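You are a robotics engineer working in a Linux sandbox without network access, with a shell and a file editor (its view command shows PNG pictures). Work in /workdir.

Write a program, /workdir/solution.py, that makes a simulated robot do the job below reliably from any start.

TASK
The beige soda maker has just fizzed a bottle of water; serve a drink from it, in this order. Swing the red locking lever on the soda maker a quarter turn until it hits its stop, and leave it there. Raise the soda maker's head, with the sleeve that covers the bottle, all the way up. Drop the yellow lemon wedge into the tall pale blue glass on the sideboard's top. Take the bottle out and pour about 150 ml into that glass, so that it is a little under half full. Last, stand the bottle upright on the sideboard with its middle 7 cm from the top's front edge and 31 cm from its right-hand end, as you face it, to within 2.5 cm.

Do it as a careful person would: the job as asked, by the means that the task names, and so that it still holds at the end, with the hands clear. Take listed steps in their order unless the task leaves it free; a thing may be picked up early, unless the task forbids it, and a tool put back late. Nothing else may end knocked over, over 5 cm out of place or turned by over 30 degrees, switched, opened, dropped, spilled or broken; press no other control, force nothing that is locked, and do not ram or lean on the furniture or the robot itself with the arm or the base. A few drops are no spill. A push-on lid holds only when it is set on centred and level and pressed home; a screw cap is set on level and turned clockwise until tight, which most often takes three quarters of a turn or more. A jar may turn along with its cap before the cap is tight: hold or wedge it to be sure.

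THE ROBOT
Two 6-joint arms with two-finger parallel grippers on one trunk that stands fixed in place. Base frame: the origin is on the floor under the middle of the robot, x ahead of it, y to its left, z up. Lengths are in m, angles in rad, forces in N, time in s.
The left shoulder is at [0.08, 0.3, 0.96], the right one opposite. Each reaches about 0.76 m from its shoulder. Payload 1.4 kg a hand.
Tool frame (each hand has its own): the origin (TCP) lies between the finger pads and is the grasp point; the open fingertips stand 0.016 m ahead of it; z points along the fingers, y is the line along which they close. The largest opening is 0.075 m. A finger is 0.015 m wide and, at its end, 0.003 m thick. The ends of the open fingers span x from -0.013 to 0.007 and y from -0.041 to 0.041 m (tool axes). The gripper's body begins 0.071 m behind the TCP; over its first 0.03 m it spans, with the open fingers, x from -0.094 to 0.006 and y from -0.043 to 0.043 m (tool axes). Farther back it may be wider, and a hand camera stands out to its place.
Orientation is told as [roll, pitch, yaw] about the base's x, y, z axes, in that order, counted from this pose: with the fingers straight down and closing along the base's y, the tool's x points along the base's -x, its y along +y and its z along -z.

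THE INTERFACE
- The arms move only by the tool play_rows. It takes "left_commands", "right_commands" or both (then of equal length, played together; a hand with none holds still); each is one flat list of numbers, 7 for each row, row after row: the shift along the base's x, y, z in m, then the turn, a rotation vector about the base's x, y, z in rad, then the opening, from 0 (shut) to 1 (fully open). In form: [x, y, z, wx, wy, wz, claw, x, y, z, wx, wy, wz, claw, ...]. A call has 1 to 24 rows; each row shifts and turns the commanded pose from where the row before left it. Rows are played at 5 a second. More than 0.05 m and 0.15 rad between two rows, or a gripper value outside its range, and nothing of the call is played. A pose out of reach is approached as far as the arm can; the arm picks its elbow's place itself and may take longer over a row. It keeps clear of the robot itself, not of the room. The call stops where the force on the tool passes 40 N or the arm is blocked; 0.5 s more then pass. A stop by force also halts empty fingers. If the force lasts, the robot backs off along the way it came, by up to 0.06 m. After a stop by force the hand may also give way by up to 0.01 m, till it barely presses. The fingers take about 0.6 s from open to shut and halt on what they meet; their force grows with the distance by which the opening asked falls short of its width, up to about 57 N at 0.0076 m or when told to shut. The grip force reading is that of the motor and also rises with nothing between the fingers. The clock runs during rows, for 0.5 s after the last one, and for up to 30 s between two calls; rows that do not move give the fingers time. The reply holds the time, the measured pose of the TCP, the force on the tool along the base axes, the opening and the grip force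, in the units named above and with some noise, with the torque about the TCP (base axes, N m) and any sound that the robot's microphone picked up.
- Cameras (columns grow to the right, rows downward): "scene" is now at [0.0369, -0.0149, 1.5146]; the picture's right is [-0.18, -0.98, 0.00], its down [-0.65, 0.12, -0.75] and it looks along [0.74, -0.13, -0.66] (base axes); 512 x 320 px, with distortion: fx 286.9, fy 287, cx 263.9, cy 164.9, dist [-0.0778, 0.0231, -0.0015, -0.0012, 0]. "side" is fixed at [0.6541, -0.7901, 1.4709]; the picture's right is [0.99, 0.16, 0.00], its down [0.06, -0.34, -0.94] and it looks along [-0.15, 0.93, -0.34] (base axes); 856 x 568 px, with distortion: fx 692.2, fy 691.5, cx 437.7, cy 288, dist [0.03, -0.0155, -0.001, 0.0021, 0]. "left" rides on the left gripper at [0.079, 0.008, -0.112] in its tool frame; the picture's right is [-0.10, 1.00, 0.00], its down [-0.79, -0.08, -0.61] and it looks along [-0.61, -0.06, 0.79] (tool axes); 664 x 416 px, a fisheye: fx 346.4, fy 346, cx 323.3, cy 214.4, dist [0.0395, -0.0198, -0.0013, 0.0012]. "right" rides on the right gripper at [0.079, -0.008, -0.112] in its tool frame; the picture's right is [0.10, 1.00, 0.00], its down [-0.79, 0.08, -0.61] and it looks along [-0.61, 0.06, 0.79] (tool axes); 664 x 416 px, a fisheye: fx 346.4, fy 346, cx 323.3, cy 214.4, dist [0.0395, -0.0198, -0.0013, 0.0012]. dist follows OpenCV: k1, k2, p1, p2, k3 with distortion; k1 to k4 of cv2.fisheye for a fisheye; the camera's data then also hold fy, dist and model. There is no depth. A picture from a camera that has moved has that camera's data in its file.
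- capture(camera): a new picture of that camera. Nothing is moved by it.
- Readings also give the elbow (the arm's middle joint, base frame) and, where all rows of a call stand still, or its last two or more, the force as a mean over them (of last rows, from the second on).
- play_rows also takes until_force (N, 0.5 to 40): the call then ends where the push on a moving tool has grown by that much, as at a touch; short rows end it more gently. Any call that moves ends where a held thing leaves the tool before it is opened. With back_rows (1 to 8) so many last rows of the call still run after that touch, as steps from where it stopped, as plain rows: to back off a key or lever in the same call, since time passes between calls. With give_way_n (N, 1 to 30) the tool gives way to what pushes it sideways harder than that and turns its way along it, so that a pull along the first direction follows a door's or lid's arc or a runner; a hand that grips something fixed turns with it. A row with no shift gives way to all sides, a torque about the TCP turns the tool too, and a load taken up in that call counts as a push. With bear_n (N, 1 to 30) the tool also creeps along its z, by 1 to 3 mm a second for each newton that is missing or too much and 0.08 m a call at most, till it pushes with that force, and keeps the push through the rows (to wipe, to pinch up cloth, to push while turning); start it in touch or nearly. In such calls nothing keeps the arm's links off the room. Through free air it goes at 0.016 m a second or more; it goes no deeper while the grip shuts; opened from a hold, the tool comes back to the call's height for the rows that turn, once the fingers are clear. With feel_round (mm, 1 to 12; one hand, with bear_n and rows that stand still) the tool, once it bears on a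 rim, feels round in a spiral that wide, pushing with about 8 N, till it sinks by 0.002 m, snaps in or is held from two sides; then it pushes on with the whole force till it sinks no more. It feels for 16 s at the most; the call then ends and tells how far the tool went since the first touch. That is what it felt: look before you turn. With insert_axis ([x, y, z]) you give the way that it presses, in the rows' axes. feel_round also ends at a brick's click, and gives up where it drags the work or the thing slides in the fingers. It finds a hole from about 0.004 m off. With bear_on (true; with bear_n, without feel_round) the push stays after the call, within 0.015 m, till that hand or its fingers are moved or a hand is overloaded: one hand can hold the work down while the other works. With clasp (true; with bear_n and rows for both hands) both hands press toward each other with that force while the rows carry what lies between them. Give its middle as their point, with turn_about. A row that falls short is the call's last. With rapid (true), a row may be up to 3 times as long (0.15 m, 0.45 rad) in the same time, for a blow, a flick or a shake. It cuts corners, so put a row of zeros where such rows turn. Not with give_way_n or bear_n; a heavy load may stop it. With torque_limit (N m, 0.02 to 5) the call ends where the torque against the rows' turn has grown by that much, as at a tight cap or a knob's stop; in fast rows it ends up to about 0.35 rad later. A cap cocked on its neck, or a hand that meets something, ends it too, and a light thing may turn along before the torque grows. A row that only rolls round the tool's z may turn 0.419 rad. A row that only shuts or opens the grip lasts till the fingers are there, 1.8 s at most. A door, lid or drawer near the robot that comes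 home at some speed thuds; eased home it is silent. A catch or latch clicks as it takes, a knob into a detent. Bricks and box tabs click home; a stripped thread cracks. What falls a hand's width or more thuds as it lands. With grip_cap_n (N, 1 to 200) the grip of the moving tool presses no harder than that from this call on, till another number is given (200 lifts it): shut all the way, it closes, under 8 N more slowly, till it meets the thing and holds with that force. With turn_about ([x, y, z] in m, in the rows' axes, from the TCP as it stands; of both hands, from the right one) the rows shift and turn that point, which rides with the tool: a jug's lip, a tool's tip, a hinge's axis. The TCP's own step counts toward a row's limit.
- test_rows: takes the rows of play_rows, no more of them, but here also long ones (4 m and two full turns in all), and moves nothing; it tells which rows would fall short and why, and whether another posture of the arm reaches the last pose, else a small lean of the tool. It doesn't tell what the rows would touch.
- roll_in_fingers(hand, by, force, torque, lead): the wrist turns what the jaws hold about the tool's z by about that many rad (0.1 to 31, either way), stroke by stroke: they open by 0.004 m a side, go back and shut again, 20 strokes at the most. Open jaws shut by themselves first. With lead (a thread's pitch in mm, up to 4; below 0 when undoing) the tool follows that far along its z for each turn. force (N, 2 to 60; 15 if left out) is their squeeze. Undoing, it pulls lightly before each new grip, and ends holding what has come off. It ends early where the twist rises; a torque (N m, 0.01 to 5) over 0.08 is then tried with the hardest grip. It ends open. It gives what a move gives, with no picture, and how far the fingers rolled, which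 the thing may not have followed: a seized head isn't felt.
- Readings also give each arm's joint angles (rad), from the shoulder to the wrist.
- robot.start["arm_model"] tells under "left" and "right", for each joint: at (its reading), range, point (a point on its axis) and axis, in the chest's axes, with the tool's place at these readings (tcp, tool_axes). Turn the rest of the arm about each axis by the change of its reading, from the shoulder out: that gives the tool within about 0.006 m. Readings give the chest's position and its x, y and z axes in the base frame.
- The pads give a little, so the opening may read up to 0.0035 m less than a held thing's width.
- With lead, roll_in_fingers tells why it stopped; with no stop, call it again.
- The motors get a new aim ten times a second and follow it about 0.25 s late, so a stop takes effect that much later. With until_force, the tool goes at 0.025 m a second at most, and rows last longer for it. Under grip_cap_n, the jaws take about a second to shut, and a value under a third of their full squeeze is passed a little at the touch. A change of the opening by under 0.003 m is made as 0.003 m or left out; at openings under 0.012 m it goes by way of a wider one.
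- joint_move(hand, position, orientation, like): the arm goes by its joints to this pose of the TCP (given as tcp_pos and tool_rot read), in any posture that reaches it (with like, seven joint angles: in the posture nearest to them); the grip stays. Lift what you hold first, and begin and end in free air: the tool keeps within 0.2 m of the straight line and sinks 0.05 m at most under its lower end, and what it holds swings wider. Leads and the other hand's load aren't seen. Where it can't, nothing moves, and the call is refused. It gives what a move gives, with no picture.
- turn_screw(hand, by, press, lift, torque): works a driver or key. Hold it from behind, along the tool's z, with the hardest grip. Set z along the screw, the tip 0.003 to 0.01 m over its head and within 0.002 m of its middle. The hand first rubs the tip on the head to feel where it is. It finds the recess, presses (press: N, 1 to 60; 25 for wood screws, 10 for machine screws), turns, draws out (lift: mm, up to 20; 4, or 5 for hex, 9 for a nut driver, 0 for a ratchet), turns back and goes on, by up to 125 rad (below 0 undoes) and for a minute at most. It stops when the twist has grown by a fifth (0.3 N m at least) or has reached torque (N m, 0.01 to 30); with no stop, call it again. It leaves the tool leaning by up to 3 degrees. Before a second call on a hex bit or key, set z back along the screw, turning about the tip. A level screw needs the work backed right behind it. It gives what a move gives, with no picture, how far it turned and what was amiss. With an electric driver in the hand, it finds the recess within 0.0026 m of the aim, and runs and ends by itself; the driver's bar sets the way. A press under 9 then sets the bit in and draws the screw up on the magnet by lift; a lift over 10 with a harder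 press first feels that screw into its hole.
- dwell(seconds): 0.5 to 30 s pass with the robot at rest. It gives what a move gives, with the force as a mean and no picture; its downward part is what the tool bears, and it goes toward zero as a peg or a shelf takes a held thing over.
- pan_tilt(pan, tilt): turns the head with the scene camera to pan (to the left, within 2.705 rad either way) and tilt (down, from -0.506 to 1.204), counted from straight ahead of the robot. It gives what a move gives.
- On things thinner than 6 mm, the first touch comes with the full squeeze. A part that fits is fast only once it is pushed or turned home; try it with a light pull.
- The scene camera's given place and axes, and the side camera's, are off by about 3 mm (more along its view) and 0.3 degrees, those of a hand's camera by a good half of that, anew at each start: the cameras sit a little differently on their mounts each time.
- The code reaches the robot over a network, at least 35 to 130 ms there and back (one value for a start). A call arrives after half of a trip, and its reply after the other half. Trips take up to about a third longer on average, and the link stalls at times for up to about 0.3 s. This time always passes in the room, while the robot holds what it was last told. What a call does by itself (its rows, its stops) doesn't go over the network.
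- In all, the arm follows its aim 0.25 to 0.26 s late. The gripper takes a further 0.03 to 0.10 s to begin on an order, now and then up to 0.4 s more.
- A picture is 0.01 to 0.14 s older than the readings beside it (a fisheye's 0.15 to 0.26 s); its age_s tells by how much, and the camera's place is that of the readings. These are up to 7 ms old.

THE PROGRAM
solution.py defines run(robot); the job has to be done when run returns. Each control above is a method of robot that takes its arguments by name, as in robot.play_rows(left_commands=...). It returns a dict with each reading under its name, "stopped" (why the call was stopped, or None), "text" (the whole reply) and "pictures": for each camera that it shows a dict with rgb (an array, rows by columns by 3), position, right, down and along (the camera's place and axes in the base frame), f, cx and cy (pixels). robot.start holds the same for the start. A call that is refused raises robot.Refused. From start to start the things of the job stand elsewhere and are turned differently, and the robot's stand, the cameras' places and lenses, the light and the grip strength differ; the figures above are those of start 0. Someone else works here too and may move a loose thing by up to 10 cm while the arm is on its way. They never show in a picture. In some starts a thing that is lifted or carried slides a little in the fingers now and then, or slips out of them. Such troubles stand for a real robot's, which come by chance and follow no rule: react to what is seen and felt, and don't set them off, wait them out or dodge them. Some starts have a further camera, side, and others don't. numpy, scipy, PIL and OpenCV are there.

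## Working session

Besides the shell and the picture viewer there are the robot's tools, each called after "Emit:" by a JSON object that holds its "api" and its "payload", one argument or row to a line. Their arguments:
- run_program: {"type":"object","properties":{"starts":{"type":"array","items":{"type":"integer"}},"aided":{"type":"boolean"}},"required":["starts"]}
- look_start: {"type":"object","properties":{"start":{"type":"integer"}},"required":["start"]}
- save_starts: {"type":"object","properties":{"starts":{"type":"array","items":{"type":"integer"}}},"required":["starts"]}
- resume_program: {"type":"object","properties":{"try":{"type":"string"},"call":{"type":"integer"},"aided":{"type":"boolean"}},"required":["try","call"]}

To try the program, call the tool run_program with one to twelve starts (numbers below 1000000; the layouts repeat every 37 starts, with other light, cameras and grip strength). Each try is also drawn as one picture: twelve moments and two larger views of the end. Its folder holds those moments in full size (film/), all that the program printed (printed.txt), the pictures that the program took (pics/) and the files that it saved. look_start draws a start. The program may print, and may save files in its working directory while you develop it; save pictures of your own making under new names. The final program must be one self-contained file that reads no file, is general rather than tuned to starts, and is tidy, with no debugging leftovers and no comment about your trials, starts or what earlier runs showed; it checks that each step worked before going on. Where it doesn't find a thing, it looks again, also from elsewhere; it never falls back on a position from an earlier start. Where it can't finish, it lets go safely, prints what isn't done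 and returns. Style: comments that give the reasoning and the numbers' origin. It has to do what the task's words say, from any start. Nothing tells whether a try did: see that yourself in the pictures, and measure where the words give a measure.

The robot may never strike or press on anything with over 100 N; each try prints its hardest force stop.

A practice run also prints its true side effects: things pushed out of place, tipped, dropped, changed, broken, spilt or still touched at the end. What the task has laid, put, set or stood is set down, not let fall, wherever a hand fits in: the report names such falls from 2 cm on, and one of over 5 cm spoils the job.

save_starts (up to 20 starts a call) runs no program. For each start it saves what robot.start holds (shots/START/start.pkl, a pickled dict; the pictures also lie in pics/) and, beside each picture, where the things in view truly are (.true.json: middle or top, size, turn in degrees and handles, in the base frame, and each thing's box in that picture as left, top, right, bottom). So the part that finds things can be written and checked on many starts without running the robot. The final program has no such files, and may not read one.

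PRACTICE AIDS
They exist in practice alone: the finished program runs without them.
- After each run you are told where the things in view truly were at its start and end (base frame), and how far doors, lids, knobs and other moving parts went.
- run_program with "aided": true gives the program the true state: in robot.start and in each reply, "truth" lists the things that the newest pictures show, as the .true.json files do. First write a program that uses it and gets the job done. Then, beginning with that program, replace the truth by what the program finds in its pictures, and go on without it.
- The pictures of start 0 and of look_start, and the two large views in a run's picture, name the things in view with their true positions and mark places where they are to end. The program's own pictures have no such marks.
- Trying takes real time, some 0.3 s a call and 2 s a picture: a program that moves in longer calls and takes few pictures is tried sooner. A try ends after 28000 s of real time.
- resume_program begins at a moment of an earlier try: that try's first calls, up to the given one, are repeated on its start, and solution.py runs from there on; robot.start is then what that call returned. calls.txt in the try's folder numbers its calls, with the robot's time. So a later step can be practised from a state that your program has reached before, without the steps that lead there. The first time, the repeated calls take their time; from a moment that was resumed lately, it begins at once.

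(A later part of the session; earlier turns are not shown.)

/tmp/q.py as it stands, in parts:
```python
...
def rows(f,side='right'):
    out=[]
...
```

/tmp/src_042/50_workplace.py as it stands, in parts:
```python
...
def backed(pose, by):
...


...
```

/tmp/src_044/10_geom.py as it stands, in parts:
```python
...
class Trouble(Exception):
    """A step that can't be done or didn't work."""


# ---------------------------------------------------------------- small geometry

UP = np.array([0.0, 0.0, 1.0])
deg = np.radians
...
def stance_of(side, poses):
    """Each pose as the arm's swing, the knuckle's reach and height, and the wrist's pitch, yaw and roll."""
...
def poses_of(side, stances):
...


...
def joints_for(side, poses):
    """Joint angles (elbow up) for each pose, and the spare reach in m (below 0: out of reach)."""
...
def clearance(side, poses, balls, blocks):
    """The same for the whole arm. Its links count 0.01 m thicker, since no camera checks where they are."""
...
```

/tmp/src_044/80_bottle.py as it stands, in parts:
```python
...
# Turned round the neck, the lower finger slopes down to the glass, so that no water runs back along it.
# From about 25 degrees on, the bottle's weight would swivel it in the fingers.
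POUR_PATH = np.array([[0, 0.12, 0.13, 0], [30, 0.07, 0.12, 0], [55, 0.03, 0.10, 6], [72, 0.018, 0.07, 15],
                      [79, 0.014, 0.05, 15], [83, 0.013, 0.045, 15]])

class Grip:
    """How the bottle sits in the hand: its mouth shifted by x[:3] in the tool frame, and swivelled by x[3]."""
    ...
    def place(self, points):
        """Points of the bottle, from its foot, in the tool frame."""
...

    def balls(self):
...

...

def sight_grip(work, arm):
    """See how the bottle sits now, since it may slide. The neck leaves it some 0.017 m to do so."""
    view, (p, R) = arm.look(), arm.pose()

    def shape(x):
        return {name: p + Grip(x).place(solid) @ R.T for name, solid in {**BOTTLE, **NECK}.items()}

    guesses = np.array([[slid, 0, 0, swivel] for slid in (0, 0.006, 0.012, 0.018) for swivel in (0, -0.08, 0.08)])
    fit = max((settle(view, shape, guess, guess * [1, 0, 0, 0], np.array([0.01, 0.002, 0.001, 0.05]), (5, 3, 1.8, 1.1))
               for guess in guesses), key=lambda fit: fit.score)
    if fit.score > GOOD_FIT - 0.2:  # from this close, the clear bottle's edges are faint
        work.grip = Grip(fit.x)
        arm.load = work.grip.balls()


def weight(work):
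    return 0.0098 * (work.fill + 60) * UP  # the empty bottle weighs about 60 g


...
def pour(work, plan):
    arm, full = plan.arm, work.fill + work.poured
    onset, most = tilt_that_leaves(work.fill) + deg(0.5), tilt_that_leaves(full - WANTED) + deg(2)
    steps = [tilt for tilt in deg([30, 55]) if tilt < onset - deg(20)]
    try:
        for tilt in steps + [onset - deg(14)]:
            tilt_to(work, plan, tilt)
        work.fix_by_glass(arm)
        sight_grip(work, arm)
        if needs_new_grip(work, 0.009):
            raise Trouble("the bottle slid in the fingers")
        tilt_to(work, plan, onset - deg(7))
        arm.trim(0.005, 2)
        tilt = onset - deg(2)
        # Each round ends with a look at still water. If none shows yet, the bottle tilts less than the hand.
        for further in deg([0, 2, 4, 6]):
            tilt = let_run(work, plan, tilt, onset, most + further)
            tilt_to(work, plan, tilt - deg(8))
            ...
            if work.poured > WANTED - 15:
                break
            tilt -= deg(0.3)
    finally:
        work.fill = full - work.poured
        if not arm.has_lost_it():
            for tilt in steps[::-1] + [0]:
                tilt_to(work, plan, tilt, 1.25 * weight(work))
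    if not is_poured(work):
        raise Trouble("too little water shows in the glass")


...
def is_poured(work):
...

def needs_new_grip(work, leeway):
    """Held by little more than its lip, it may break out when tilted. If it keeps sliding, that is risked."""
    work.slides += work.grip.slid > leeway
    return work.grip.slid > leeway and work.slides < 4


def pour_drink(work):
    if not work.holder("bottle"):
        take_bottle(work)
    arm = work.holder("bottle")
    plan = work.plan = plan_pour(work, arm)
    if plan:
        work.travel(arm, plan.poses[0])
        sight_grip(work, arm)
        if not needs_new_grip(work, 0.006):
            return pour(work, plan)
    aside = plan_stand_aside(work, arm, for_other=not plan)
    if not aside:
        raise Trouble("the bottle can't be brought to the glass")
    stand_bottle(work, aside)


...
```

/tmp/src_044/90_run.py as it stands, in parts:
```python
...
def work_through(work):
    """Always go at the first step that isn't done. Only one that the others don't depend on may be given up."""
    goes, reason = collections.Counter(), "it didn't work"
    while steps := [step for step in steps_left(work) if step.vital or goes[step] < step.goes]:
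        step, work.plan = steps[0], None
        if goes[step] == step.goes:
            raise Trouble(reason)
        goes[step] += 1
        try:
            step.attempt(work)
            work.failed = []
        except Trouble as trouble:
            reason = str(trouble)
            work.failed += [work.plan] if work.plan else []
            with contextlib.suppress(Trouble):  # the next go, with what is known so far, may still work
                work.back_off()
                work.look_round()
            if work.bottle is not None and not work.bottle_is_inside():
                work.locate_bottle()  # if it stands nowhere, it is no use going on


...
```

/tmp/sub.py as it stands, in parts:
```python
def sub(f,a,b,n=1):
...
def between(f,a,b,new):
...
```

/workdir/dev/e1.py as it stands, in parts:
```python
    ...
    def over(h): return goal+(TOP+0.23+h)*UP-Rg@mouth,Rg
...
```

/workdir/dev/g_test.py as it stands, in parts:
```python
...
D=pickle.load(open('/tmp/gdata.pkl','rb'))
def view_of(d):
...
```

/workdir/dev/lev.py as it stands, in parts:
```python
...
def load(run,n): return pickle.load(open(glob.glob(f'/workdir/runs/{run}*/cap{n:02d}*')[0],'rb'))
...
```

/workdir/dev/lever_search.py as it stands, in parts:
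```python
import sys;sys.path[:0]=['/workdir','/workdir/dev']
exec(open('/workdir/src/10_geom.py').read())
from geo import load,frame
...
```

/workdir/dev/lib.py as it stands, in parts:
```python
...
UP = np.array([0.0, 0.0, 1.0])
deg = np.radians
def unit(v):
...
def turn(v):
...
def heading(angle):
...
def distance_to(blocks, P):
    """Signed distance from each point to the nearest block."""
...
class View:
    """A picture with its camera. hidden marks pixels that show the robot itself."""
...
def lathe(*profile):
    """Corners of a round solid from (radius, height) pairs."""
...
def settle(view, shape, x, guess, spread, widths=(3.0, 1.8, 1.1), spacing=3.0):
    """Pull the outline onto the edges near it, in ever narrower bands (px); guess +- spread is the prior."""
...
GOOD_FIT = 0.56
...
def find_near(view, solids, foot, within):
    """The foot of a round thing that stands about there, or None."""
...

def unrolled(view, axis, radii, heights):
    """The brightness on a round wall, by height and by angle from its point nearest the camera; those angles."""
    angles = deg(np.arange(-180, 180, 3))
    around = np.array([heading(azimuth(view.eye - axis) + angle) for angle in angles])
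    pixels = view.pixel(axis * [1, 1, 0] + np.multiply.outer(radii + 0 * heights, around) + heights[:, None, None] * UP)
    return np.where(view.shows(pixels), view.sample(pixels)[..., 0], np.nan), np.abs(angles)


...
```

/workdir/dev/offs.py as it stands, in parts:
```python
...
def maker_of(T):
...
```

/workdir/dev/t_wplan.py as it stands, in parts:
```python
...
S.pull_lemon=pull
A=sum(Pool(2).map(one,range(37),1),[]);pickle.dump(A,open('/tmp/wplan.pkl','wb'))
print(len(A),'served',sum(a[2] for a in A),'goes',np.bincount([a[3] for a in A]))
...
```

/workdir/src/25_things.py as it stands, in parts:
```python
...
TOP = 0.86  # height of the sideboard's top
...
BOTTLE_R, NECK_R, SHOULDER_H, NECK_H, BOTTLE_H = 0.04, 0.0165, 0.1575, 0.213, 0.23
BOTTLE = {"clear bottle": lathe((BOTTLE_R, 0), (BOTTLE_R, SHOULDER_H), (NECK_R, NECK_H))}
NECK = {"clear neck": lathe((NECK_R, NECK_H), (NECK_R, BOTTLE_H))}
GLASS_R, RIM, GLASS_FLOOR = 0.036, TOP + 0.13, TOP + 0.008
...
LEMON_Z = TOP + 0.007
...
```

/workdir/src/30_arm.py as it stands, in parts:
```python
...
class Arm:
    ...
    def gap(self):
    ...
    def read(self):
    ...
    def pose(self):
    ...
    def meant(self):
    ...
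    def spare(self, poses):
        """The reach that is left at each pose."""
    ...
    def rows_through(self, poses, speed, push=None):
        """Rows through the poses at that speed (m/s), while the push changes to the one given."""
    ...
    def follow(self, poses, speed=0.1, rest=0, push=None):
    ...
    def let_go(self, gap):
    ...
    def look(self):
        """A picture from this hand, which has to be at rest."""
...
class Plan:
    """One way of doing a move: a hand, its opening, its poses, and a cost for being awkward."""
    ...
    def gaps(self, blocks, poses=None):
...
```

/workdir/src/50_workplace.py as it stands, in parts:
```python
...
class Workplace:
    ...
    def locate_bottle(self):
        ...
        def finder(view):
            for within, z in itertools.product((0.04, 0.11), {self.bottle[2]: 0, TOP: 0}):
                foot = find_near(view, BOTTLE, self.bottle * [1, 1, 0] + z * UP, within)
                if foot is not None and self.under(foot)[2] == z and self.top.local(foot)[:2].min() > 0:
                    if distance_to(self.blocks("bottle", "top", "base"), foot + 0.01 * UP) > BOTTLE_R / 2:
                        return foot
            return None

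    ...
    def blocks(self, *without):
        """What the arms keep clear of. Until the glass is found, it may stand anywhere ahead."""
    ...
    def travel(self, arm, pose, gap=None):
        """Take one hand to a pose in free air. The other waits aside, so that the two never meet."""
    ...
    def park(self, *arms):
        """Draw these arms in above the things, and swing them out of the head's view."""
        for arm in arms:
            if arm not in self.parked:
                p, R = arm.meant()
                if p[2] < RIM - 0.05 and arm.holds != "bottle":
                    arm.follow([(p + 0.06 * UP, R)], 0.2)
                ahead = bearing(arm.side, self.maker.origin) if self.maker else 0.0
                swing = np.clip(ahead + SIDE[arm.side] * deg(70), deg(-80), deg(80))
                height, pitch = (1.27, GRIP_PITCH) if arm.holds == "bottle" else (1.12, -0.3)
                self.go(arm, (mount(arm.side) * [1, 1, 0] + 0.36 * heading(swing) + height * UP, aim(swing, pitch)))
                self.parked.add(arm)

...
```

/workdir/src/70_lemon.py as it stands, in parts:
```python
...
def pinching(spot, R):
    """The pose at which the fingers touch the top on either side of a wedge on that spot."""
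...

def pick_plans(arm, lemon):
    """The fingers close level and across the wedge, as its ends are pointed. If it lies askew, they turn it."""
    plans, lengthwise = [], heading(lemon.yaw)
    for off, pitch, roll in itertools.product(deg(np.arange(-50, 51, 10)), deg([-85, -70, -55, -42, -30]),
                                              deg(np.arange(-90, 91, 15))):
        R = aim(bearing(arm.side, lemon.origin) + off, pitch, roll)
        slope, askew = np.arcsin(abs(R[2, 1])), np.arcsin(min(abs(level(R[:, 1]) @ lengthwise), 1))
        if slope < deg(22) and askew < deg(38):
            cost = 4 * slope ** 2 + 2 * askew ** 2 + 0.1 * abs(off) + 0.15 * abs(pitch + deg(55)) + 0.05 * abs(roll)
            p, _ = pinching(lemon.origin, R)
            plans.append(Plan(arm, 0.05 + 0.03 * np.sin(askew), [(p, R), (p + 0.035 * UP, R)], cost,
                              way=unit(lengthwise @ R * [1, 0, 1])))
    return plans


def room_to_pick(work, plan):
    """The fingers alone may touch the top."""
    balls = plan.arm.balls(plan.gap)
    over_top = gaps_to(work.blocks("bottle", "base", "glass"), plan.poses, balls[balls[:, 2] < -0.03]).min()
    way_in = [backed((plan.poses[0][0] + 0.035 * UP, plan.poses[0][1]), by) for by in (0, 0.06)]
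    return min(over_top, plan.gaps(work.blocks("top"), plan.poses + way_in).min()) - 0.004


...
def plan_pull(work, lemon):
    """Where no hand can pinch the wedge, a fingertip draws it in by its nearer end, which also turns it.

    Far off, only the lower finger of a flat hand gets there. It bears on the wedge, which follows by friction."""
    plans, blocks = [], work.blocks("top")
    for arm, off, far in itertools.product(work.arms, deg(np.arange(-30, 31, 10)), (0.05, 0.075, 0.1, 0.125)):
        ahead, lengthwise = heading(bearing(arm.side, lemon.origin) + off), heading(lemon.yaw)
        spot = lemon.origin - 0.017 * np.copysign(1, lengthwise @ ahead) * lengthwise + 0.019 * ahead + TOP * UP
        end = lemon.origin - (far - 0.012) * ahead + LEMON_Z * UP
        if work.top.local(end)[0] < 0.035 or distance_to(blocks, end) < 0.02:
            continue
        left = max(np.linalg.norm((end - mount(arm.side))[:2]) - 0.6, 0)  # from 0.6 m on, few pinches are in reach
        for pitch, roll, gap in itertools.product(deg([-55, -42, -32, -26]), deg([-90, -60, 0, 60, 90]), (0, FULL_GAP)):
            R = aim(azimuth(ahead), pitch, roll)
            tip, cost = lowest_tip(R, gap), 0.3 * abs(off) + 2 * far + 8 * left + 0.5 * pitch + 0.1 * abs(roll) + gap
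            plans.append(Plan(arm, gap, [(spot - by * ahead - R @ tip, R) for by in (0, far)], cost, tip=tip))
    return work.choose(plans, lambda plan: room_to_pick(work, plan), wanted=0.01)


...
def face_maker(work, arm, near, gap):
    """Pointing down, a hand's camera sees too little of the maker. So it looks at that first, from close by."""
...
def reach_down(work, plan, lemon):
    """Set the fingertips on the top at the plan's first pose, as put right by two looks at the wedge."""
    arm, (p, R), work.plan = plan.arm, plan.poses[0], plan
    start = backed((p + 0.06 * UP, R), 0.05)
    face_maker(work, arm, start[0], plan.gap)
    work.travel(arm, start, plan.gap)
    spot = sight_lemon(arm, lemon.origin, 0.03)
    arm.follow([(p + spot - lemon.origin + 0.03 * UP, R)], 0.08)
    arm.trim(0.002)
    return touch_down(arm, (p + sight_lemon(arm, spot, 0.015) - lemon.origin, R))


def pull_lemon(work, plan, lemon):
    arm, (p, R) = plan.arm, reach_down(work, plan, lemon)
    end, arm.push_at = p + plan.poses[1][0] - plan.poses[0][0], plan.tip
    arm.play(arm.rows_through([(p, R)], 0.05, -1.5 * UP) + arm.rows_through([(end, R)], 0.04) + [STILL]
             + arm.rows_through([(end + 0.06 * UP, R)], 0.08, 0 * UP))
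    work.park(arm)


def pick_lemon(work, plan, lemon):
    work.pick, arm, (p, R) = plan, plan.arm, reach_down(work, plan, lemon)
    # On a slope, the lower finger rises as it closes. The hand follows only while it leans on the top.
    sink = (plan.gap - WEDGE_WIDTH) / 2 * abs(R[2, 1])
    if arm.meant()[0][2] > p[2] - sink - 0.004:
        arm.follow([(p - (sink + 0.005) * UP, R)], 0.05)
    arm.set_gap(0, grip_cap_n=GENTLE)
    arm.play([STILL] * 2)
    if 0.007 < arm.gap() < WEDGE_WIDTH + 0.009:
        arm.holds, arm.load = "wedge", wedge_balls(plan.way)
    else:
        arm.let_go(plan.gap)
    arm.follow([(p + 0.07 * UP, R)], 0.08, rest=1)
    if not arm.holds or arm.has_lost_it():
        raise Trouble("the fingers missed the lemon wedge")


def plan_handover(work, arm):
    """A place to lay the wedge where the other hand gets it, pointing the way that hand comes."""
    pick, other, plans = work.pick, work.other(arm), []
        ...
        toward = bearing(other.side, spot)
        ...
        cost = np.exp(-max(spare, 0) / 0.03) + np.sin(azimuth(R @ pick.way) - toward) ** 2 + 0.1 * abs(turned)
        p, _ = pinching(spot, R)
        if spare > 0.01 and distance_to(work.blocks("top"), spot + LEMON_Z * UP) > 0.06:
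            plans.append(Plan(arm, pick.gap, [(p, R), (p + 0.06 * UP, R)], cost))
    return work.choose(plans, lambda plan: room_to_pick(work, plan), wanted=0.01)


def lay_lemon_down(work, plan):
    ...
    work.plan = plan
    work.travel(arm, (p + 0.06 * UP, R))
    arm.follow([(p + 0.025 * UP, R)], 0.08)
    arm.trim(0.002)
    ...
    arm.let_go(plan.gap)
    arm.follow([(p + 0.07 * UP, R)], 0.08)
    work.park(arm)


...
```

```bash
cd /workdir/dev; cat > /tmp/e.py <<'EOF'
from sub import *
sub('25_things.py','''NECK = {"clear neck": lathe((NECK_R, NECK_H), (NECK_R, BOTTLE_H))}''',
'''NECK = {"clear neck": lathe((NECK_R, NECK_H), (NECK_R, BOTTLE_H)),
        "clear ring": lathe((0.021, NECK_H - 0.0017), (0.021, NECK_H - 0.0003))}''')
sub('40_finding.py','''def unrolled(view''','''def under_neck(view, foot):
    """The spot under the neck of a bottle found there. Half on the maker's base, it leans by 11 degrees."""
    def placed(x, points):
        """With its middle at x[:2], leaning by x[2:] about x and y, and with the rim of its foot on the top."""
        rise = BOTTLE_H / 2 + BOTTLE_R * np.linalg.norm(x[2:])
        return np.r_[x[:2], foot[2] + rise] + (points - BOTTLE_H / 2 * UP) @ turn(np.r_[x[2:], 0]).T

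    def fit(lean, shift):
        guess = np.r_[foot[:2] + shift * np.cross(lean, UP)[:2], lean[:2]]
        return settle(view, lambda x: {name: placed(x, solid) for name, solid in BOTTLE.items()}, guess, guess,
                      np.r_[0.02, 0.02, [0.002 + 0.2 * np.linalg.norm(lean)] * 2])

    best = max((fit(deg(11) * heading(way), shift) for way in deg(np.arange(0, 360, 45)) for shift in (0, 0.1)),
               key=lambda fit: fit.score)
    if best.score < fit(0 * UP, 0).score + 0.05:
        return foot
    return np.r_[placed(best.x, NECK_H * UP)[:2], foot[2]]


def unrolled(view''')
EOF
python3 /tmp/e.py; cd ..; ./build.sh dev/harness.py; cat > dev/t_lean.py <<'EOF'
import sys;sys.path[:0]=['/workdir','/workdir/dev']
from offs import *
import lib,re,time
from multiprocessing import Pool
def one(f):
    c=pickle.load(open(f,'rb'));T=c['T']
    if 'soda bottle' not in T: return
    b=T['soda bottle'];ce=np.array(b['centre']);m=maker_of(T)
    if ce[2]>0.985 or b['tilt']>20 or np.linalg.norm(ce[:2]-m.origin[:2])<0.02: return
    v=View(c['cam']);foot=find_near(v,BOTTLE,np.r_[ce[:2]+[0.01,0],TOP],0.04)
    if foot is None: return f[14:],None
    S=[];st=lib.settle
    def s2(*a,**k): r=st(*a,**k);S.append(r);return r
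    lib.settle=s2;t=time.process_time();n=lib.under_neck(v,foot);t=time.process_time()-t;lib.settle=st
    bb=max(S[:-1],key=lambda r:r.score)
    return f[14:40],b['tilt'],((foot-ce)[:2]*1000).round(),((n-ce)[:2]*1000).round(),'up %.2f lean %.2f'%(S[-1].score,bb.score),np.degrees(bb.x[2:]),'cpu %.1f'%t
fs=[]
for d in sorted(glob.glob('/workdir/runs/04[024]_*')):
    g=sorted(glob.glob(d+'/cap*_scene_look_for.pkl'),key=lambda f:int(re.search(r'cap(\d+)',f)[1]));fs+=g[-1:]
fs+=glob.glob('/workdir/runs/044_start27/cap4[023]_scene*')+glob.glob('/workdir/runs/042_start3/cap[456]*_scene_look*')
for r in Pool(2).map(one,fs):
    if r: print(*r)
EOF
OMP_NUM_THREADS=1 python3 dev/t_lean.py
```

```text
built
042_start10/cap48_scene_lo 0 [8. 5.] [8. 5.] up 0.90 lean 0.81 [-0.  -7.1] cpu 0.1
042_start14/cap46_scene_lo 0 [11. -3.] [11. -3.] up 0.89 lean 0.81 [-0.5  9.2] cpu 0.1
042_start20/cap53_scene_lo 0 [-1.  3.] [-1.  3.] up 0.85 lean 0.81 [-4.6 -6.1] cpu 0.1
042_start26/cap105_scene_l 0 [3. 3.] [3. 3.] up 0.76 lean 0.74 [ 1.  -7.4] cpu 0.1
042_start33/cap43_scene_lo 0 [9. 4.] [9. 4.] up 0.89 lean 0.76 [ 1.1 -7.3] cpu 0.2
042_start7/cap52_scene_loo 0 [ 6. -0.] [ 6. -0.] up 0.80 lean 0.69 [-1.3 11.9] cpu 0.1
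044_start12/cap51_scene_lo 0 [5. 1.] [5. 1.] up 0.78 lean 0.72 [-0.9 -8.8] cpu 0.1
044_start17/cap50_scene_lo 0 [ 3. -4.] [ 3. -4.] up 0.65 lean 0.66 [-0.2 -7.5] cpu 0.1
044_start21/cap45_scene_lo 0 [3. 1.] [3. 1.] up 0.88 lean 0.77 [ 1.3 -7.5] cpu 0.1
044_start27/cap400_scene_look_for.pkl None
044_start28/cap81_scene_lo 0 [6. 3.] [6. 3.] up 0.74 lean 0.73 [ 0.6 -7.6] cpu 0.1
044_start3/cap60_scene_loo 0 [ 7. -0.] [ 7. -0.] up 0.74 lean 0.69 [ 2.9 -6.2] cpu 0.1
044_start34/cap48_scene_lo 0 [-1.  5.] [-1.  5.] up 0.89 lean 0.70 [-6.   9.2] cpu 0.1
044_start5/cap72_scene_loo 0 [2. 1.] [2. 1.] up 0.84 lean 0.72 [-1.2  7.6] cpu 0.1
044_start27/cap42_scene_lo 11 [21. 13.] [-10.   8.] up 0.67 lean 0.83 [ 0.9 -9.5] cpu 0.1
044_start27/cap43_scene_lo 11 [22. 14.] [-19.   5.] up 0.66 lean 0.83 [  1.1 -11.1] cpu 0.1
044_start27/cap40_scene_lo 11 [21. 14.] [-10.   8.] up 0.67 lean 0.83 [ 0.9 -9.4] cpu 0.2
```

```bash
cd /workdir/dev; cat > /tmp/e.py <<'EOF'
from sub import *
sub('50_workplace.py','''> BOTTLE_R / 2:
                        return foot''','''> BOTTLE_R / 2:
                        return under_neck(view, foot)''')
between('80_bottle.py','def sight_grip','def weight','''def is_on_pads(arm):
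    """On the pads, the neck reads 0.0345 m wide. Behind them, where the fingers hold it badly, under 0.031 m."""
    return arm.gap() > 0.0325


def sight_grip(work, arm):
    """See how the bottle sits now. The neck leaves it some 0.017 m to slide, and it may swivel."""
    view, (p, R), last = arm.look(), arm.pose(), work.grip.place(0 * UP)

    def shape(x):
        return {name: p + Grip(x).place(solid) @ R.T for name, solid in {**BOTTLE, **NECK}.items()}

    depths = (-0.006, 0.001) if is_on_pads(arm) else (-0.024, -0.017)
    guesses = np.array(list(itertools.product((-0.002, 0.005, 0.012), [0], depths, deg(np.arange(-12, 29, 8)))))
    fits = [settle(view, shape, guess, guess * [1, 0, 1, 1], np.array([0.005, 0.002, 0.003, 0.07]), (5, 3, 1.8, 1.1))
            for guess in guesses]
    # From this close, the clear bottle's edges are faint. So nearness to the last grip counts, too.
    fit = max(fits, key=lambda fit: fit.score - PEN * np.linalg.norm(Grip(fit.x).place(0 * UP) - last))
    if fit.score > GOOD_FIT / 2:
        work.grip = Grip(fit.x)
        arm.load = work.grip.balls()


''')
EOF
python3 /tmp/e.py; cd ..; ./build.sh dev/harness.py; cat > dev/g_t5.py <<'EOF'
from g_test import *
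import re
SOL={**BOTTLE,**NECK};sp=np.array([0.005,0.002,0.003,0.07])
D.sort(key=lambda d:(d['f'].split('/')[-2],int(re.search(r'cap(\d+)',d['f'])[1])))
def allfits(d):
    v=view_of(d);shape=lambda x:{n:Grip(x).place(s) for n,s in SOL.items()}
    G=np.array([[sl,0,dz,sw] for sl in (-0.002,0.005,0.012) for dz in ((-0.006,0.001) if d['gap']>0.0325 else (-0.024,-0.017)) for sw in deg([-12,-4,4,12,20,28])])
    return [(lambda f:(f.x,f.score,Grip(f.x).place(0.115*UP)-d['loc']))(settle(v,shape,g,g*[1,0,1,1],sp,(5,3,1.8,1.1))) for g in G]
t=time.time();A=Pool(2).map(allfits,D);print('cpu',(time.time()-t)*2/len(D))
for pen in (0,0.5,1,2,3):
    run=None;E=[];rows=[]
    for d,a in zip(D,A):
        if d['f'].split('/')[-2]!=run: run=d['f'].split('/')[-2];last=Grip().place(0*UP)
        b=max(a,key=lambda r:r[1]-pen*np.linalg.norm(Grip(r[0]).place(0*UP)-last));last=Grip(b[0]).place(0*UP);E.append(b[2]*1000)
        rows.append((d['f'][14:34],(b[0][:3]*1000).round(),round(np.degrees(b[0][3])),round(b[1],2),(b[2]*1000).round(),round(d['score'],2)))
    E=np.array(E);ok=np.abs(E).max(1)<12;print('pen',pen,'bad',(~ok).sum(),E[ok].mean(0),E[ok].std(0),[r for r,o in zip(rows,ok) if not o])
    if pen==1: keep=rows
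for r in keep: print(*r)
EOF
cd dev; OMP_NUM_THREADS=1 python3 g_t5.py
```

```text
built
cpu 1.6489520072937012
pen 0 bad 2 [-0.9  0.4  1.4] [3.3 2.4 3.6] [('042_start10/cap28_ri', array([-1.,  1., -3.]), 15, 0.49, array([-4., -3., 13.]), 0.74), ('044_start5/cap29_rig', array([-4., -1., -8.]), 13, 0.29, array([  4.,   9., -40.]), 0.71)]
pen 0.5 bad 1 [-1.   0.3  1.4] [3.2 2.4 3.5] [('044_start5/cap29_rig', array([-4., -1., -8.]), 13, 0.29, array([  4.,   9., -40.]), 0.71)]
pen 1 bad 1 [-0.9  0.3  1.3] [3.2 2.4 3.3] [('044_start5/cap29_rig', array([-4., -1., -8.]), 13, 0.29, array([  4.,   9., -40.]), 0.71)]
pen 2 bad 1 [-0.8  0.3  1.1] [3.2 2.4 3.3] [('044_start5/cap29_rig', array([-4., -1., -8.]), 13, 0.29, array([  4.,   9., -40.]), 0.71)]
pen 3 bad 2 [-0.9  0.3  1.1] [3.1 2.4 3.2] [('044_start5/cap29_rig', array([-5.,  1., -7.]), 6, 0.22, array([  4.,  11., -51.]), 0.71), ('044_start5/cap70_lef', array([-8., -1., -4.]), 20, 0.3, array([-14.,  -3.,  38.]), 0.52)]
042_start10/cap26_ri [ 1. -0. -2.] 1 0.5 [4. 3. 0.] 0.58
042_start10/cap28_ri [-1.  2.  1.] 8 0.48 [-4. -1.  1.] 0.74
042_start10/cap46_ri [ 1. -0. -3.] 9 0.52 [-3. -1.  1.] 0.89
042_start14/cap28_ri [ 2.  0. -7.] 9 0.35 [2. 2. 4.] 0.81
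042_start14/cap30_ri [-2.  1. -2.] 7 0.48 [-2. -0. -1.] 0.69
042_start14/cap44_ri [10.  0. -3.] 9 0.56 [-1.  1. -2.] 0.86
042_start20/cap27_ri [-1. -2.  2.] 5 0.33 [6. 1. 1.] 0.8
042_start20/cap29_ri [-1.  0.  5.] 14 0.53 [-1.  1. -1.] 0.67
042_start20/cap45_ri [ 2. -1.  0.] 16 0.55 [2. 2. 3.] 0.78
042_start20/cap51_le [-1. -1. -4.] 2 0.42 [-1.  2. -1.] 0.58
042_start26/cap88_ri [ 6. -1.  1.] 3 0.35 [-2. -4. -0.] 0.76
042_start26/cap90_ri [5. 1. 2.] 5 0.41 [-2. -1.  1.] 0.71
042_start26/cap103_r [ 7.  1. -2.] 10 0.47 [ 3. -2.  9.] 0.75
042_start33/cap26_le [-1. -2. -2.] -1 0.27 [-2.  2.  3.] 0.78
042_start33/cap28_le [-1.  0. -3.] 2 0.34 [-4.  2.  7.] 0.65
042_start33/cap41_le [  6.  -1. -10.] 2 0.47 [2. 2. 3.] 0.77
042_start7/cap32_lef [ 1. -2. -3.] 1 0.32 [-4. -3. -0.] 0.89
042_start7/cap34_lef [ 0. -0. -1.] 7 0.37 [-1. -1.  3.] 0.74
042_start7/cap50_lef [ 1. -1. -4.] 8 0.44 [2. 0. 4.] 0.57
044_start12/cap27_ri [-2.  1.  2.] 7 0.48 [-1. -0. -1.] 0.7
044_start12/cap29_ri [ 2. -1. -2.] 14 0.52 [1. 1. 3.] 0.68
044_start12/cap43_ri [-2.  0. -1.] 16 0.49 [-6.  5.  6.] 0.76
044_start12/cap49_ri [-1.  1. -5.] 3 0.47 [-2.  4.  2.] 0.74
044_start17/cap30_ri [ 1. -0. -1.] 9 0.3 [ 1. -4.  4.] 0.75
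044_start17/cap32_ri [ 4.  1. -6.] 13 0.42 [ 3. -1. -1.] 0.71
044_start17/cap48_ri [-1.  1.  1.] 11 0.49 [-1.  1.  4.] 0.75
044_start21/cap27_le [-0.  0. -5.] 2 0.43 [3. 2. 4.] 0.48
044_start21/cap29_le [-2.  0. -1.] -1 0.35 [-1.  1. -1.] 0.69
044_start21/cap43_le [ 1. -1. -5.] 2 0.47 [4. 3. 1.] 0.75
044_start27/cap46_ri [ -2.   1. -27.] -2 0.33 [-2. -0. -4.] 0.42
044_start27/cap48_ri [ -3.   0. -29.] 1 0.34 [-5.  1. -4.] 0.65
044_start27/cap114_r [ -2.  -1. -27.] 2 0.34 [-3.  1. -9.] 0.54
044_start27/cap116_r [ -5.   1. -27.] 3 0.34 [-5.  1. -6.] 0.6
044_start28/cap53_le [-1.  0.  1.] 2 0.4 [-11.  -9.   3.] 0.91
044_start28/cap55_le [ 3.  2. -5.] 11 0.36 [-2. -2.  1.] 0.78
044_start28/cap79_le [ 6.  3. -9.] 19 0.5 [-3. -2.  6.] 0.84
044_start3/cap43_lef [ 4. -2. -5.] 4 0.3 [-2.  5.  8.] 0.0
044_start3/cap45_lef [ 4. -2. -2.] 2 0.36 [ 0. -0.  1.] 0.79
044_start3/cap58_lef [ 2. -2. -1.] 6 0.44 [-5. -0.  3.] 0.8
044_start34/cap33_le [ 2. -1. -3.] 3 0.38 [4. 3. 5.] 0.55
044_start34/cap35_le [ 2. -1. -6.] 3 0.34 [ 3.  0. -0.] 0.7
044_start34/cap46_le [ 1. -1. -2.] 2 0.5 [1. 2. 0.] 0.78
044_start5/cap27_rig [-0. -0.  2.] 0 0.54 [-2. -2. -1.] 0.56
044_start5/cap29_rig [-4. -1. -8.] 13 0.29 [  4.   9. -40.] 0.71
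044_start5/cap64_rig [ 1. -1. -0.] 22 0.55 [-4.  0.  0.] 0.77
044_start5/cap70_lef [ 2.  2. -4.] 0 0.49 [-3.  1. -1.] 0.52
```

```bash
cd /workdir/dev; cat > /tmp/e.py <<'EOF'
from sub import *
sub('80_bottle.py','PEN * ','')
sub('80_bottle.py','np.arange(-12, 29, 8)','np.arange(-12, 37, 8)')
between('80_bottle.py','def needs_new_grip','def pour_drink','''def needs_new_grip(work, arm, leeway):
    """Held by its lip or behind the pads, it may break out when tilted. If no grip lasts, that is risked."""
    is_poor = work.grip.slid > leeway or not is_on_pads(arm)
    work.slides += is_poor
    return is_poor and work.slides < 4


''')
sub('80_bottle.py','needs_new_grip(work, 0.009)','needs_new_grip(work, arm, 0.009)')
sub('80_bottle.py','needs_new_grip(work, 0.006)','needs_new_grip(work, arm, 0.006)')
sub('80_bottle.py','''[55, 0.03, 0.10, 6], [72, 0.018, 0.07, 15],
                      [79, 0.014, 0.05, 15], [83, 0.013, 0.045, 15]])''','''[55, 0.03, 0.10, 4], [72, 0.018, 0.07, 12],
                      [79, 0.014, 0.05, 12], [83, 0.013, 0.045, 12]])''')
sub('80_bottle.py',"# From about 25 degrees on, the bottle's weight would swivel it in the fingers.","# The more it is turned, the more the bottle's weight swivels it in the fingers.")
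sub('80_bottle.py','''    if not is_poured(work):
        raise Trouble("too little water shows in the glass")''','''    if not work.poured:
        raise Hopeless("no water shows in the glass")
    if not is_poured(work):
        raise Trouble("too little water shows in the glass")''')
sub('10_geom.py','''    """A step that can't be done or didn't work."""
''','''    """A step that can't be done or didn't work."""


class Hopeless(Trouble):
    """Trouble that another go would only make worse."""
''')
sub('90_run.py','''        except Trouble as trouble:
            reason = str''','''        except Hopeless:
            raise
        except Trouble as trouble:
            reason = str''')
EOF
python3 /tmp/e.py; cd ..; ./build.sh dev/harness.py; cd dev; cat > t_w1.py <<'EOF'
import sys;sys.path[:0]=['/workdir/dev']
from fake import *
fw=S.find_way
def find_way(arm,start,goal,gap,blocks):
    r=fw(arm,start,goal,gap,blocks)
    if r is None:
        a,b=S.stance_of(arm.side,[start,goal]);P=S.poses_of(arm.side,np.linspace(a,b,9))
        print('NONE',arm.side,a.round(2),b.round(2),'spare',(arm.spare(P)*1000).round(),'gaps',(S.clearance(arm.side,P,arm.balls(gap),blocks)*1000).round(),'Q',S.joints_for(arm.side,P[-1:])[0].round(2),flush=True)
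    return r
S.find_way=find_way
src=open('t_wplan.py').read().replace('range(37)','[5,9,26,27,35,25]')
sys.argv=['x','4'];exec(src)
EOF
OMP_NUM_THREADS=1 python3 t_w1.py | cut -c1-330
```

```text
built
NONE left [-0.24  0.24  0.23  2.11 -0.22  0.13] [-0.22  0.44  0.27  3.05 -0.01 -1.47] spare [100. 111. 111.  96.  80.  63.  45.  25.   1.] gaps [131. 131. 116. 105.  99.  97.  98.  97.  93.] Q [[0.22 0.73 0.8  1.52 1.56 1.47]]
NONE left [ 0.32  0.33  0.24  2.37 -0.8   0.63] [-0.04  0.47  0.27  3.05  0.01  1.22] spare [ 74.  84.  81.  69.  55.  40.  24.   4. -17.] gaps [76. 70. 64. 56. 55. 58. 52. 50. 55.] Q [[ 0.04  1.03  0.24  1.78  1.58 -1.22]]
NONE left [ 0.37  0.33  0.24  2.37 -0.8   0.63] [ 0.    0.45  0.27  3.05 -0.01  1.66] spare [74. 84. 82. 70. 57. 44. 30. 14. -5.] gaps [75. 68. 63. 61. 60. 60. 59. 52. 54.] Q [[-0.    0.81  0.66  1.58  1.56 -1.66]]
NONE left [-0.21  0.25  0.22  2.09  0.01 -0.  ] [-0.11  0.43  0.27  3.05  0.01 -1.65] spare [100. 111. 112.  97.  81.  64.  46.  26.   3.] gaps [152. 131. 116. 105.  99.  97.  89.  82.  77.] Q [[0.11 0.71 0.84 1.5  1.58 1.65]]
NONE left [-0.21  0.25  0.22  2.09  0.   -0.  ] [-0.29  0.45  0.27  3.06 -0.02  1.32] spare [100. 111. 112.  96.  80.  62.  42.  21.  -8.] gaps [152. 132. 116. 105.  98.  94.  83.  75.  68.] Q [[ 0.29  0.83  0.61  1.61  1.55 -1.32]]
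NONE left [-0.01  0.4   0.23  2.33 -0.76  0.58] [-0.32  0.47  0.25  2.78  0.5  -1.43] spare [73. 64. 55. 46. 37. 28. 19. 10.  1.] gaps [146. 125. 110. 100.  93.  90.  89.  86.  75.] Q [[0.32 0.98 0.43 1.37 2.07 1.43]]
NONE left [ 0.07  0.43  0.25  2.5  -0.9   0.81] [-0.25  0.47  0.25  2.79 -0.04  1.68] spare [38. 34. 29. 25. 21. 17. 12.  8.  4.] gaps [151. 136. 122. 111. 103.  98.  95.  96.  95.] Q [[ 0.25  0.92  0.52  1.35  1.53 -1.68]]
NONE left [ 0.05  0.43  0.25  2.5  -0.9   0.81] [-0.13  0.47  0.25  2.79  0.04 -1.68] spare [39. 34. 30. 26. 21. 17. 12.  8.  4.] gaps [151. 132. 119. 110. 106. 103. 102. 100.  99.] Q [[0.13 0.92 0.52 1.35 1.61 1.68]]
NONE left [ 0.11  0.43  0.24  2.5  -0.9   0.81] [-0.07  0.47  0.25  2.78 -0.5   1.43] spare [40. 35. 30. 25. 20. 15. 11.  6.  1.] gaps [146. 137. 128. 121. 114. 107. 102.  97.  93.] Q [[ 0.07  0.98  0.43  1.37  1.07 -1.43]]
24 served 24 goes [ 0 15  6  2  0  1]
OK  5/1 loc [-157.   96.] d 463 yaw 68  pick l c0.36 az -18 pitch -85 roll -84 gap 0.052 find_way NONE [array([-0.24,  0.24,  0.23,  2.11, -0.22,  0.13]), array([-0.22,  0.44,  0.27,  3.05,  || pick l c0.39 az -28 pitch -85 roll 95 gap 0.053
OK  9/1 loc [-115.  184.] d 481 yaw 106  pick l c0.51 az 3 pitch -85 roll 70 gap 0.051 find_way NONE [array([ 0.32,  0.33,  0.24,  2.37, -0.8 ,  0.63]), array([-0.04,  0.47,  0.27,  3.05,  0. || pick l c0.65 az -27 pitch -70 roll 72 gap 0.052
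OK  26/0 loc [-117.  196.] d 481 yaw 81  pick l c2.82 az -5 pitch -85 roll 95 gap 0.052 find_way NONE [array([ 0.37,  0.33,  0.24,  2.37, -0.8 ,  0.63]), array([ 0.  ,  0.45,  0.27,  3.05, -0 || pick l c2.84 az 55 pitch -55 roll -65 gap 0.057 handover l c0.14 az 25 pitch -55 roll -75 gap 0.057 || pick r c0.26 az 37 pitch -55 rol
OK  26/1 loc [-122.  265.] d 487 yaw 61  pick l c2.72 az 43 pitch -55 roll -43 gap 0.053 handover l c0.12 az 28 pitch -55 roll -74 gap 0.053 || pick r c0.27 az 40 pitch -55 roll -0 gap 0.050
OK  26/2 loc [-48. 150.] d 548 yaw 83  pick l c3.14 az 50 pitch -55 roll -79 gap 0.054 handover l c0.14 az 20 pitch -55 roll -83 gap 0.054 || pick r c0.28 az 47 pitch -55 roll -9 gap 0.051
OK  26/3 loc [-88. 268.] d 521 yaw 83  pick l c3.27 az 63 pitch -42 roll -63 gap 0.055 handover l c0.16 az 18 pitch -42 roll -69 gap 0.055 || pick r c0.27 az 33 pitch -55 roll -0 gap 0.053
OK  27/0 loc [-190.   35.] d 467 yaw 89  pick l c0.33 az -2 pitch -85 roll -95 gap 0.050 find_way NONE [array([-0.21,  0.25,  0.22,  2.09,  0.01, -0.  ]), array([-0.11,  0.43,  0.27,  3.05,   || pick l c0.36 az -32 pitch -85 roll 75 gap 0.050 find_way NONE [array([-0.21,  0.25,  0.22,  2.09,  0.  , -0.  ]), array([-0.29,  0.45, 
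OK  35/3 loc [-182.  106.] d 574 yaw 120  pick l c0.91 az 39 pitch -55 roll -79 gap 0.056 find_way NONE [array([-0.01,  0.4 ,  0.23,  2.33, -0.76,  0.58]), array([-0.32,  0.47,  0.25,  2.78,   || pick l c0.94 az -21 pitch -70 roll 96 gap 0.053 find_way NONE [array([ 0.07,  0.43,  0.25,  2.5 , -0.9 ,  0.81]), array([-0.25,  0.47,
OK  25/0 loc [-202.  167.] d 601 yaw 65 {'reach -10 park', 'reach -14 park', 'reach 1 pick_lemon'} pick l c0.72 az -7 pitch -55 roll -23 gap 0.058 REACH left 0.0013 pick_lemon [0.292 1.092 0.383 1.075 1.666 0.401]
OK  25/1 loc [-167.  202.] d 649 yaw 52 {'reach -10 park', 'reach -14 park'} pick l c0.85 az -6 pitch -42 roll -22 gap 0.051
OK  25/2 loc [-159.  211.] d 661 yaw 51 {'reach -10 park', 'reach -14 park', 'reach 1 pick_lemon'} pick l c1.09 az -5 pitch -42 roll -22 gap 0.051 REACH left 0.0013 pick_lemon [0.274 1.153 0.383 0.788 1.705 0.383]
OK  25/3 loc [-103.  168.] d 691 yaw 48 {'reach -10 park', 'reach -14 park'} pick NONE pull l c0.30 az -11 pitch -42 roll -96 gap 0.000 || pick l c0.68 az -2 pitch -42 roll -17 gap 0.053
```

```bash
cd /workdir/dev; python3 - <<'EOF'
import pickle,glob,numpy as np
for i in range(37):
    s=pickle.load(open(f'/workdir/shots/{i}/start.pkl','rb'))
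    if abs(s['left_tcp_pos'][0]-0.396)>0.005 or abs(s['left_tcp_pos'][2]-0.884)>0.005 or abs(s['right_tcp_pos'][0]-0.396)>0.005: print(i,s['left_tcp_pos'],s['left_tool_rot'],s['right_tcp_pos'],s['left_joint angles'])
EOF
grep -n "reach" fake.py | head
```

```text
10 [0.3976, 0.298, 0.8903] [-0.007, -0.005, -0.011] [0.3826, -0.4109, 0.8881] [0.003, 0.461, 0.0, 1.614, 1.063, 1.564, -0.005]
11 [0.401, 0.2973, 0.8945] [-0.007, -0.007, -0.011] [0.3971, -0.3, 0.8842] [0.005, 0.464, 0.0, 1.59, 1.08, 1.564, -0.005]
12 [0.398, 0.3011, 0.8905] [-0.007, -0.005, 0.0] [0.398, -0.2983, 0.8878] [-0.005, 0.459, 0.0, 1.614, 1.063, 1.564, -0.005]
23 [0.4004, 0.2985, 0.8941] [-0.007, -0.007, -0.007] [0.3987, -0.2996, 0.8844] [0.002, 0.464, 0.0, 1.593, 1.077, 1.564, -0.005]
25 [0.3968, 0.3006, 0.8857] [-0.007, 0.0, -0.002] [0.4977, -0.3002, 0.8851] [-0.003, 0.466, 0.0, 1.627, 1.051, 1.564, -0.005]
26 [0.3937, 0.2999, 0.8931] [-0.005, 0.014, -0.002] [0.3986, -0.2985, 0.8844] [-0.002, 0.459, 0.0, 1.607, 1.087, 1.566, -0.005]
32 [0.3945, 0.2978, 0.894] [-0.006, 0.01, -0.008] [0.3991, -0.2996, 0.8843] [0.003, 0.457, 0.0, 1.604, 1.089, 1.566, -0.003]
40:        if sp.min()<0.004: s.bad.append(f"reach {sp.min()*1000:.0f} {s.inside(STEPS)}");s.log.append(f'      REACH {k} {sp.min():.4f} {s.inside(STEPS)} {Q[sp.argmin()]}')
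```

```bash
cd /workdir/dev; cat > /tmp/e.py <<'EOF'
from sub import *
sub('50_workplace.py','''                p, R = arm.meant()
                if p[2] < RIM - 0.05 and arm.holds != "bottle":
                    arm.follow([(p + 0.06 * UP, R)], 0.2)
''','''                p, R = arm.meant()
                if p[2] < TOP + 0.05 and arm.spare([(p + 0.05 * UP, R)])[0] > 0.004:
                    arm.follow([(p + 0.05 * UP, R)], 0.2)
''')
sub('70_lemon.py','''def pick_plans(arm, lemon):''','''def over(pose):
    """From where a hand comes down to that pose: above it, and a little back, which keeps it in reach."""
    return pose[0] + 0.06 * UP - 0.04 * pose[1][:, 2] * [1, 1, 0], pose[1]


def pick_plans(arm, lemon):''')
sub('70_lemon.py','''            p, _ = pinching(lemon.origin, R)
            plans.append(Plan(arm, 0.05 + 0.03 * np.sin(askew), [(p, R), (p + 0.035 * UP, R)], cost,
                              way=unit(lengthwise @ R * [1, 0, 1])))''','''            pose = pinching(lemon.origin, R)
            plans.append(Plan(arm, 0.05 + 0.03 * np.sin(askew), [pose, over(pose)], cost,
                              way=unit(lengthwise @ R * [1, 0, 1])))''')
sub('70_lemon.py','''    way_in = [backed((plan.poses[0][0] + 0.035 * UP, plan.poses[0][1]), by) for by in (0, 0.06)]
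    return min(over_top, plan.gaps(work.blocks("top"), plan.poses + way_in).min()) - 0.004''',
'''    way_in = [(plan.poses[0][0] + 0.03 * UP, plan.poses[0][1])]
    return min(over_top, plan.gaps(work.blocks("top"), way_in + plan.poses).min()) - 0.004''')
sub('70_lemon.py','''            plans.append(Plan(arm, gap, [(spot - by * ahead - R @ tip, R) for by in (0, far)], cost, tip=tip))''',
'''            start, stop = [(spot - by * ahead - R @ tip, R) for by in (0, far)]
            plans.append(Plan(arm, gap, [start, stop, over(start), over(stop)], cost, tip=tip))''')
sub('70_lemon.py','''    start = backed((p + 0.06 * UP, R), 0.05)
    face_maker(work, arm, start[0], plan.gap)
    work.travel(arm, start, plan.gap)
''','''    face_maker(work, arm, backed((p + 0.06 * UP, R), 0.05)[0], plan.gap)
    work.travel(arm, over((p, R)), plan.gap)
''')
sub('70_lemon.py','''arm.rows_through([(end + 0.06 * UP, R)], 0.08, 0 * UP))''','''arm.rows_through([(end + 0.03 * UP, R), over((end, R))], 0.08, 0 * UP))''')
sub('70_lemon.py','''        arm.let_go(plan.gap)
    arm.follow([(p + 0.07 * UP, R)], 0.08, rest=1)''','''        arm.let_go(plan.gap)
    arm.follow([(p + 0.03 * UP, R), over((p, R))], 0.08, rest=1)''')
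sub('70_lemon.py','''        p, _ = pinching(spot, R)
        if spare > 0.01 and distance_to(work.blocks("top"), spot + LEMON_Z * UP) > 0.06:
            plans.append(Plan(arm, pick.gap, [(p, R), (p + 0.06 * UP, R)], cost))''','''        if spare > 0.01 and distance_to(work.blocks("top"), spot + LEMON_Z * UP) > 0.06:
            plans.append(Plan(arm, pick.gap, [pinching(spot, R), over(pinching(spot, R))], cost))''')
sub('70_lemon.py','''    work.travel(arm, (p + 0.06 * UP, R))
    arm.follow([(p + 0.025''','''    work.travel(arm, over((p, R)))
    arm.follow([(p + 0.025''')
sub('70_lemon.py','''    arm.follow([(p + 0.07 * UP, R)], 0.08)
    work.park(arm)''','''    arm.follow([(p + 0.03 * UP, R), over((p, R))], 0.08)
    work.park(arm)''')
EOF
python3 /tmp/e.py; cd ..; ./build.sh dev/harness.py; cd dev; OMP_NUM_THREADS=1 python3 t_wplan.py 4 | cut -c1-300 | grep -v "handover" | head -50
```

```text
built
148 served 147 goes [  0 132  16]
OK  8/1 loc [-76. 191.] d 702 yaw 172  pick NONE pull l c0.47 az -10 pitch -32 roll 88 gap 0.000 || pick l c0.68 az -30 pitch -55 roll 33 gap 0.056
OK  8/2 loc [-13. 181.] d 749 yaw 175  pick NONE pull l c1.64 az -23 pitch -26 roll 94 gap 0.000 || pick l c0.97 az -31 pitch -42 roll 31 gap 0.054
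BAD 10/3 loc [-121.  221.] d 777 yaw 168  pick NONE pull NONE!no hand gets at the lemon wedge
OK  12/3 loc [-87. 196.] d 719 yaw 128  pick NONE pull l c0.84 az 0 pitch -32 roll -95 gap 0.000 || pick l c1.25 az -62 pitch -30 roll 56 gap 0.064
OK  21/1 loc [-73. 214.] d 716 yaw 6  pick NONE pull l c0.56 az -8 pitch -32 roll 88 gap 0.000 || pick l c0.43 az -18 pitch -55 roll 23 gap 0.054
OK  25/3 loc [-103.  168.] d 691 yaw 48  pick NONE pull l c0.30 az -11 pitch -42 roll -96 gap 0.000 || pick l c0.41 az -12 pitch -55 roll -23 gap 0.051
OK  34/1 loc [-53. 157.] d 690 yaw 168  pick NONE pull l c0.30 az -22 pitch -42 roll 96 gap 0.000 || pick l c0.57 az -31 pitch -55 roll 33 gap 0.057
OK  34/3 loc [-21. 200.] d 740 yaw 1  pick NONE pull l c1.18 az -21 pitch -32 roll 95 gap 0.000 || pick l c0.63 az -29 pitch -42 roll 31 gap 0.053
```

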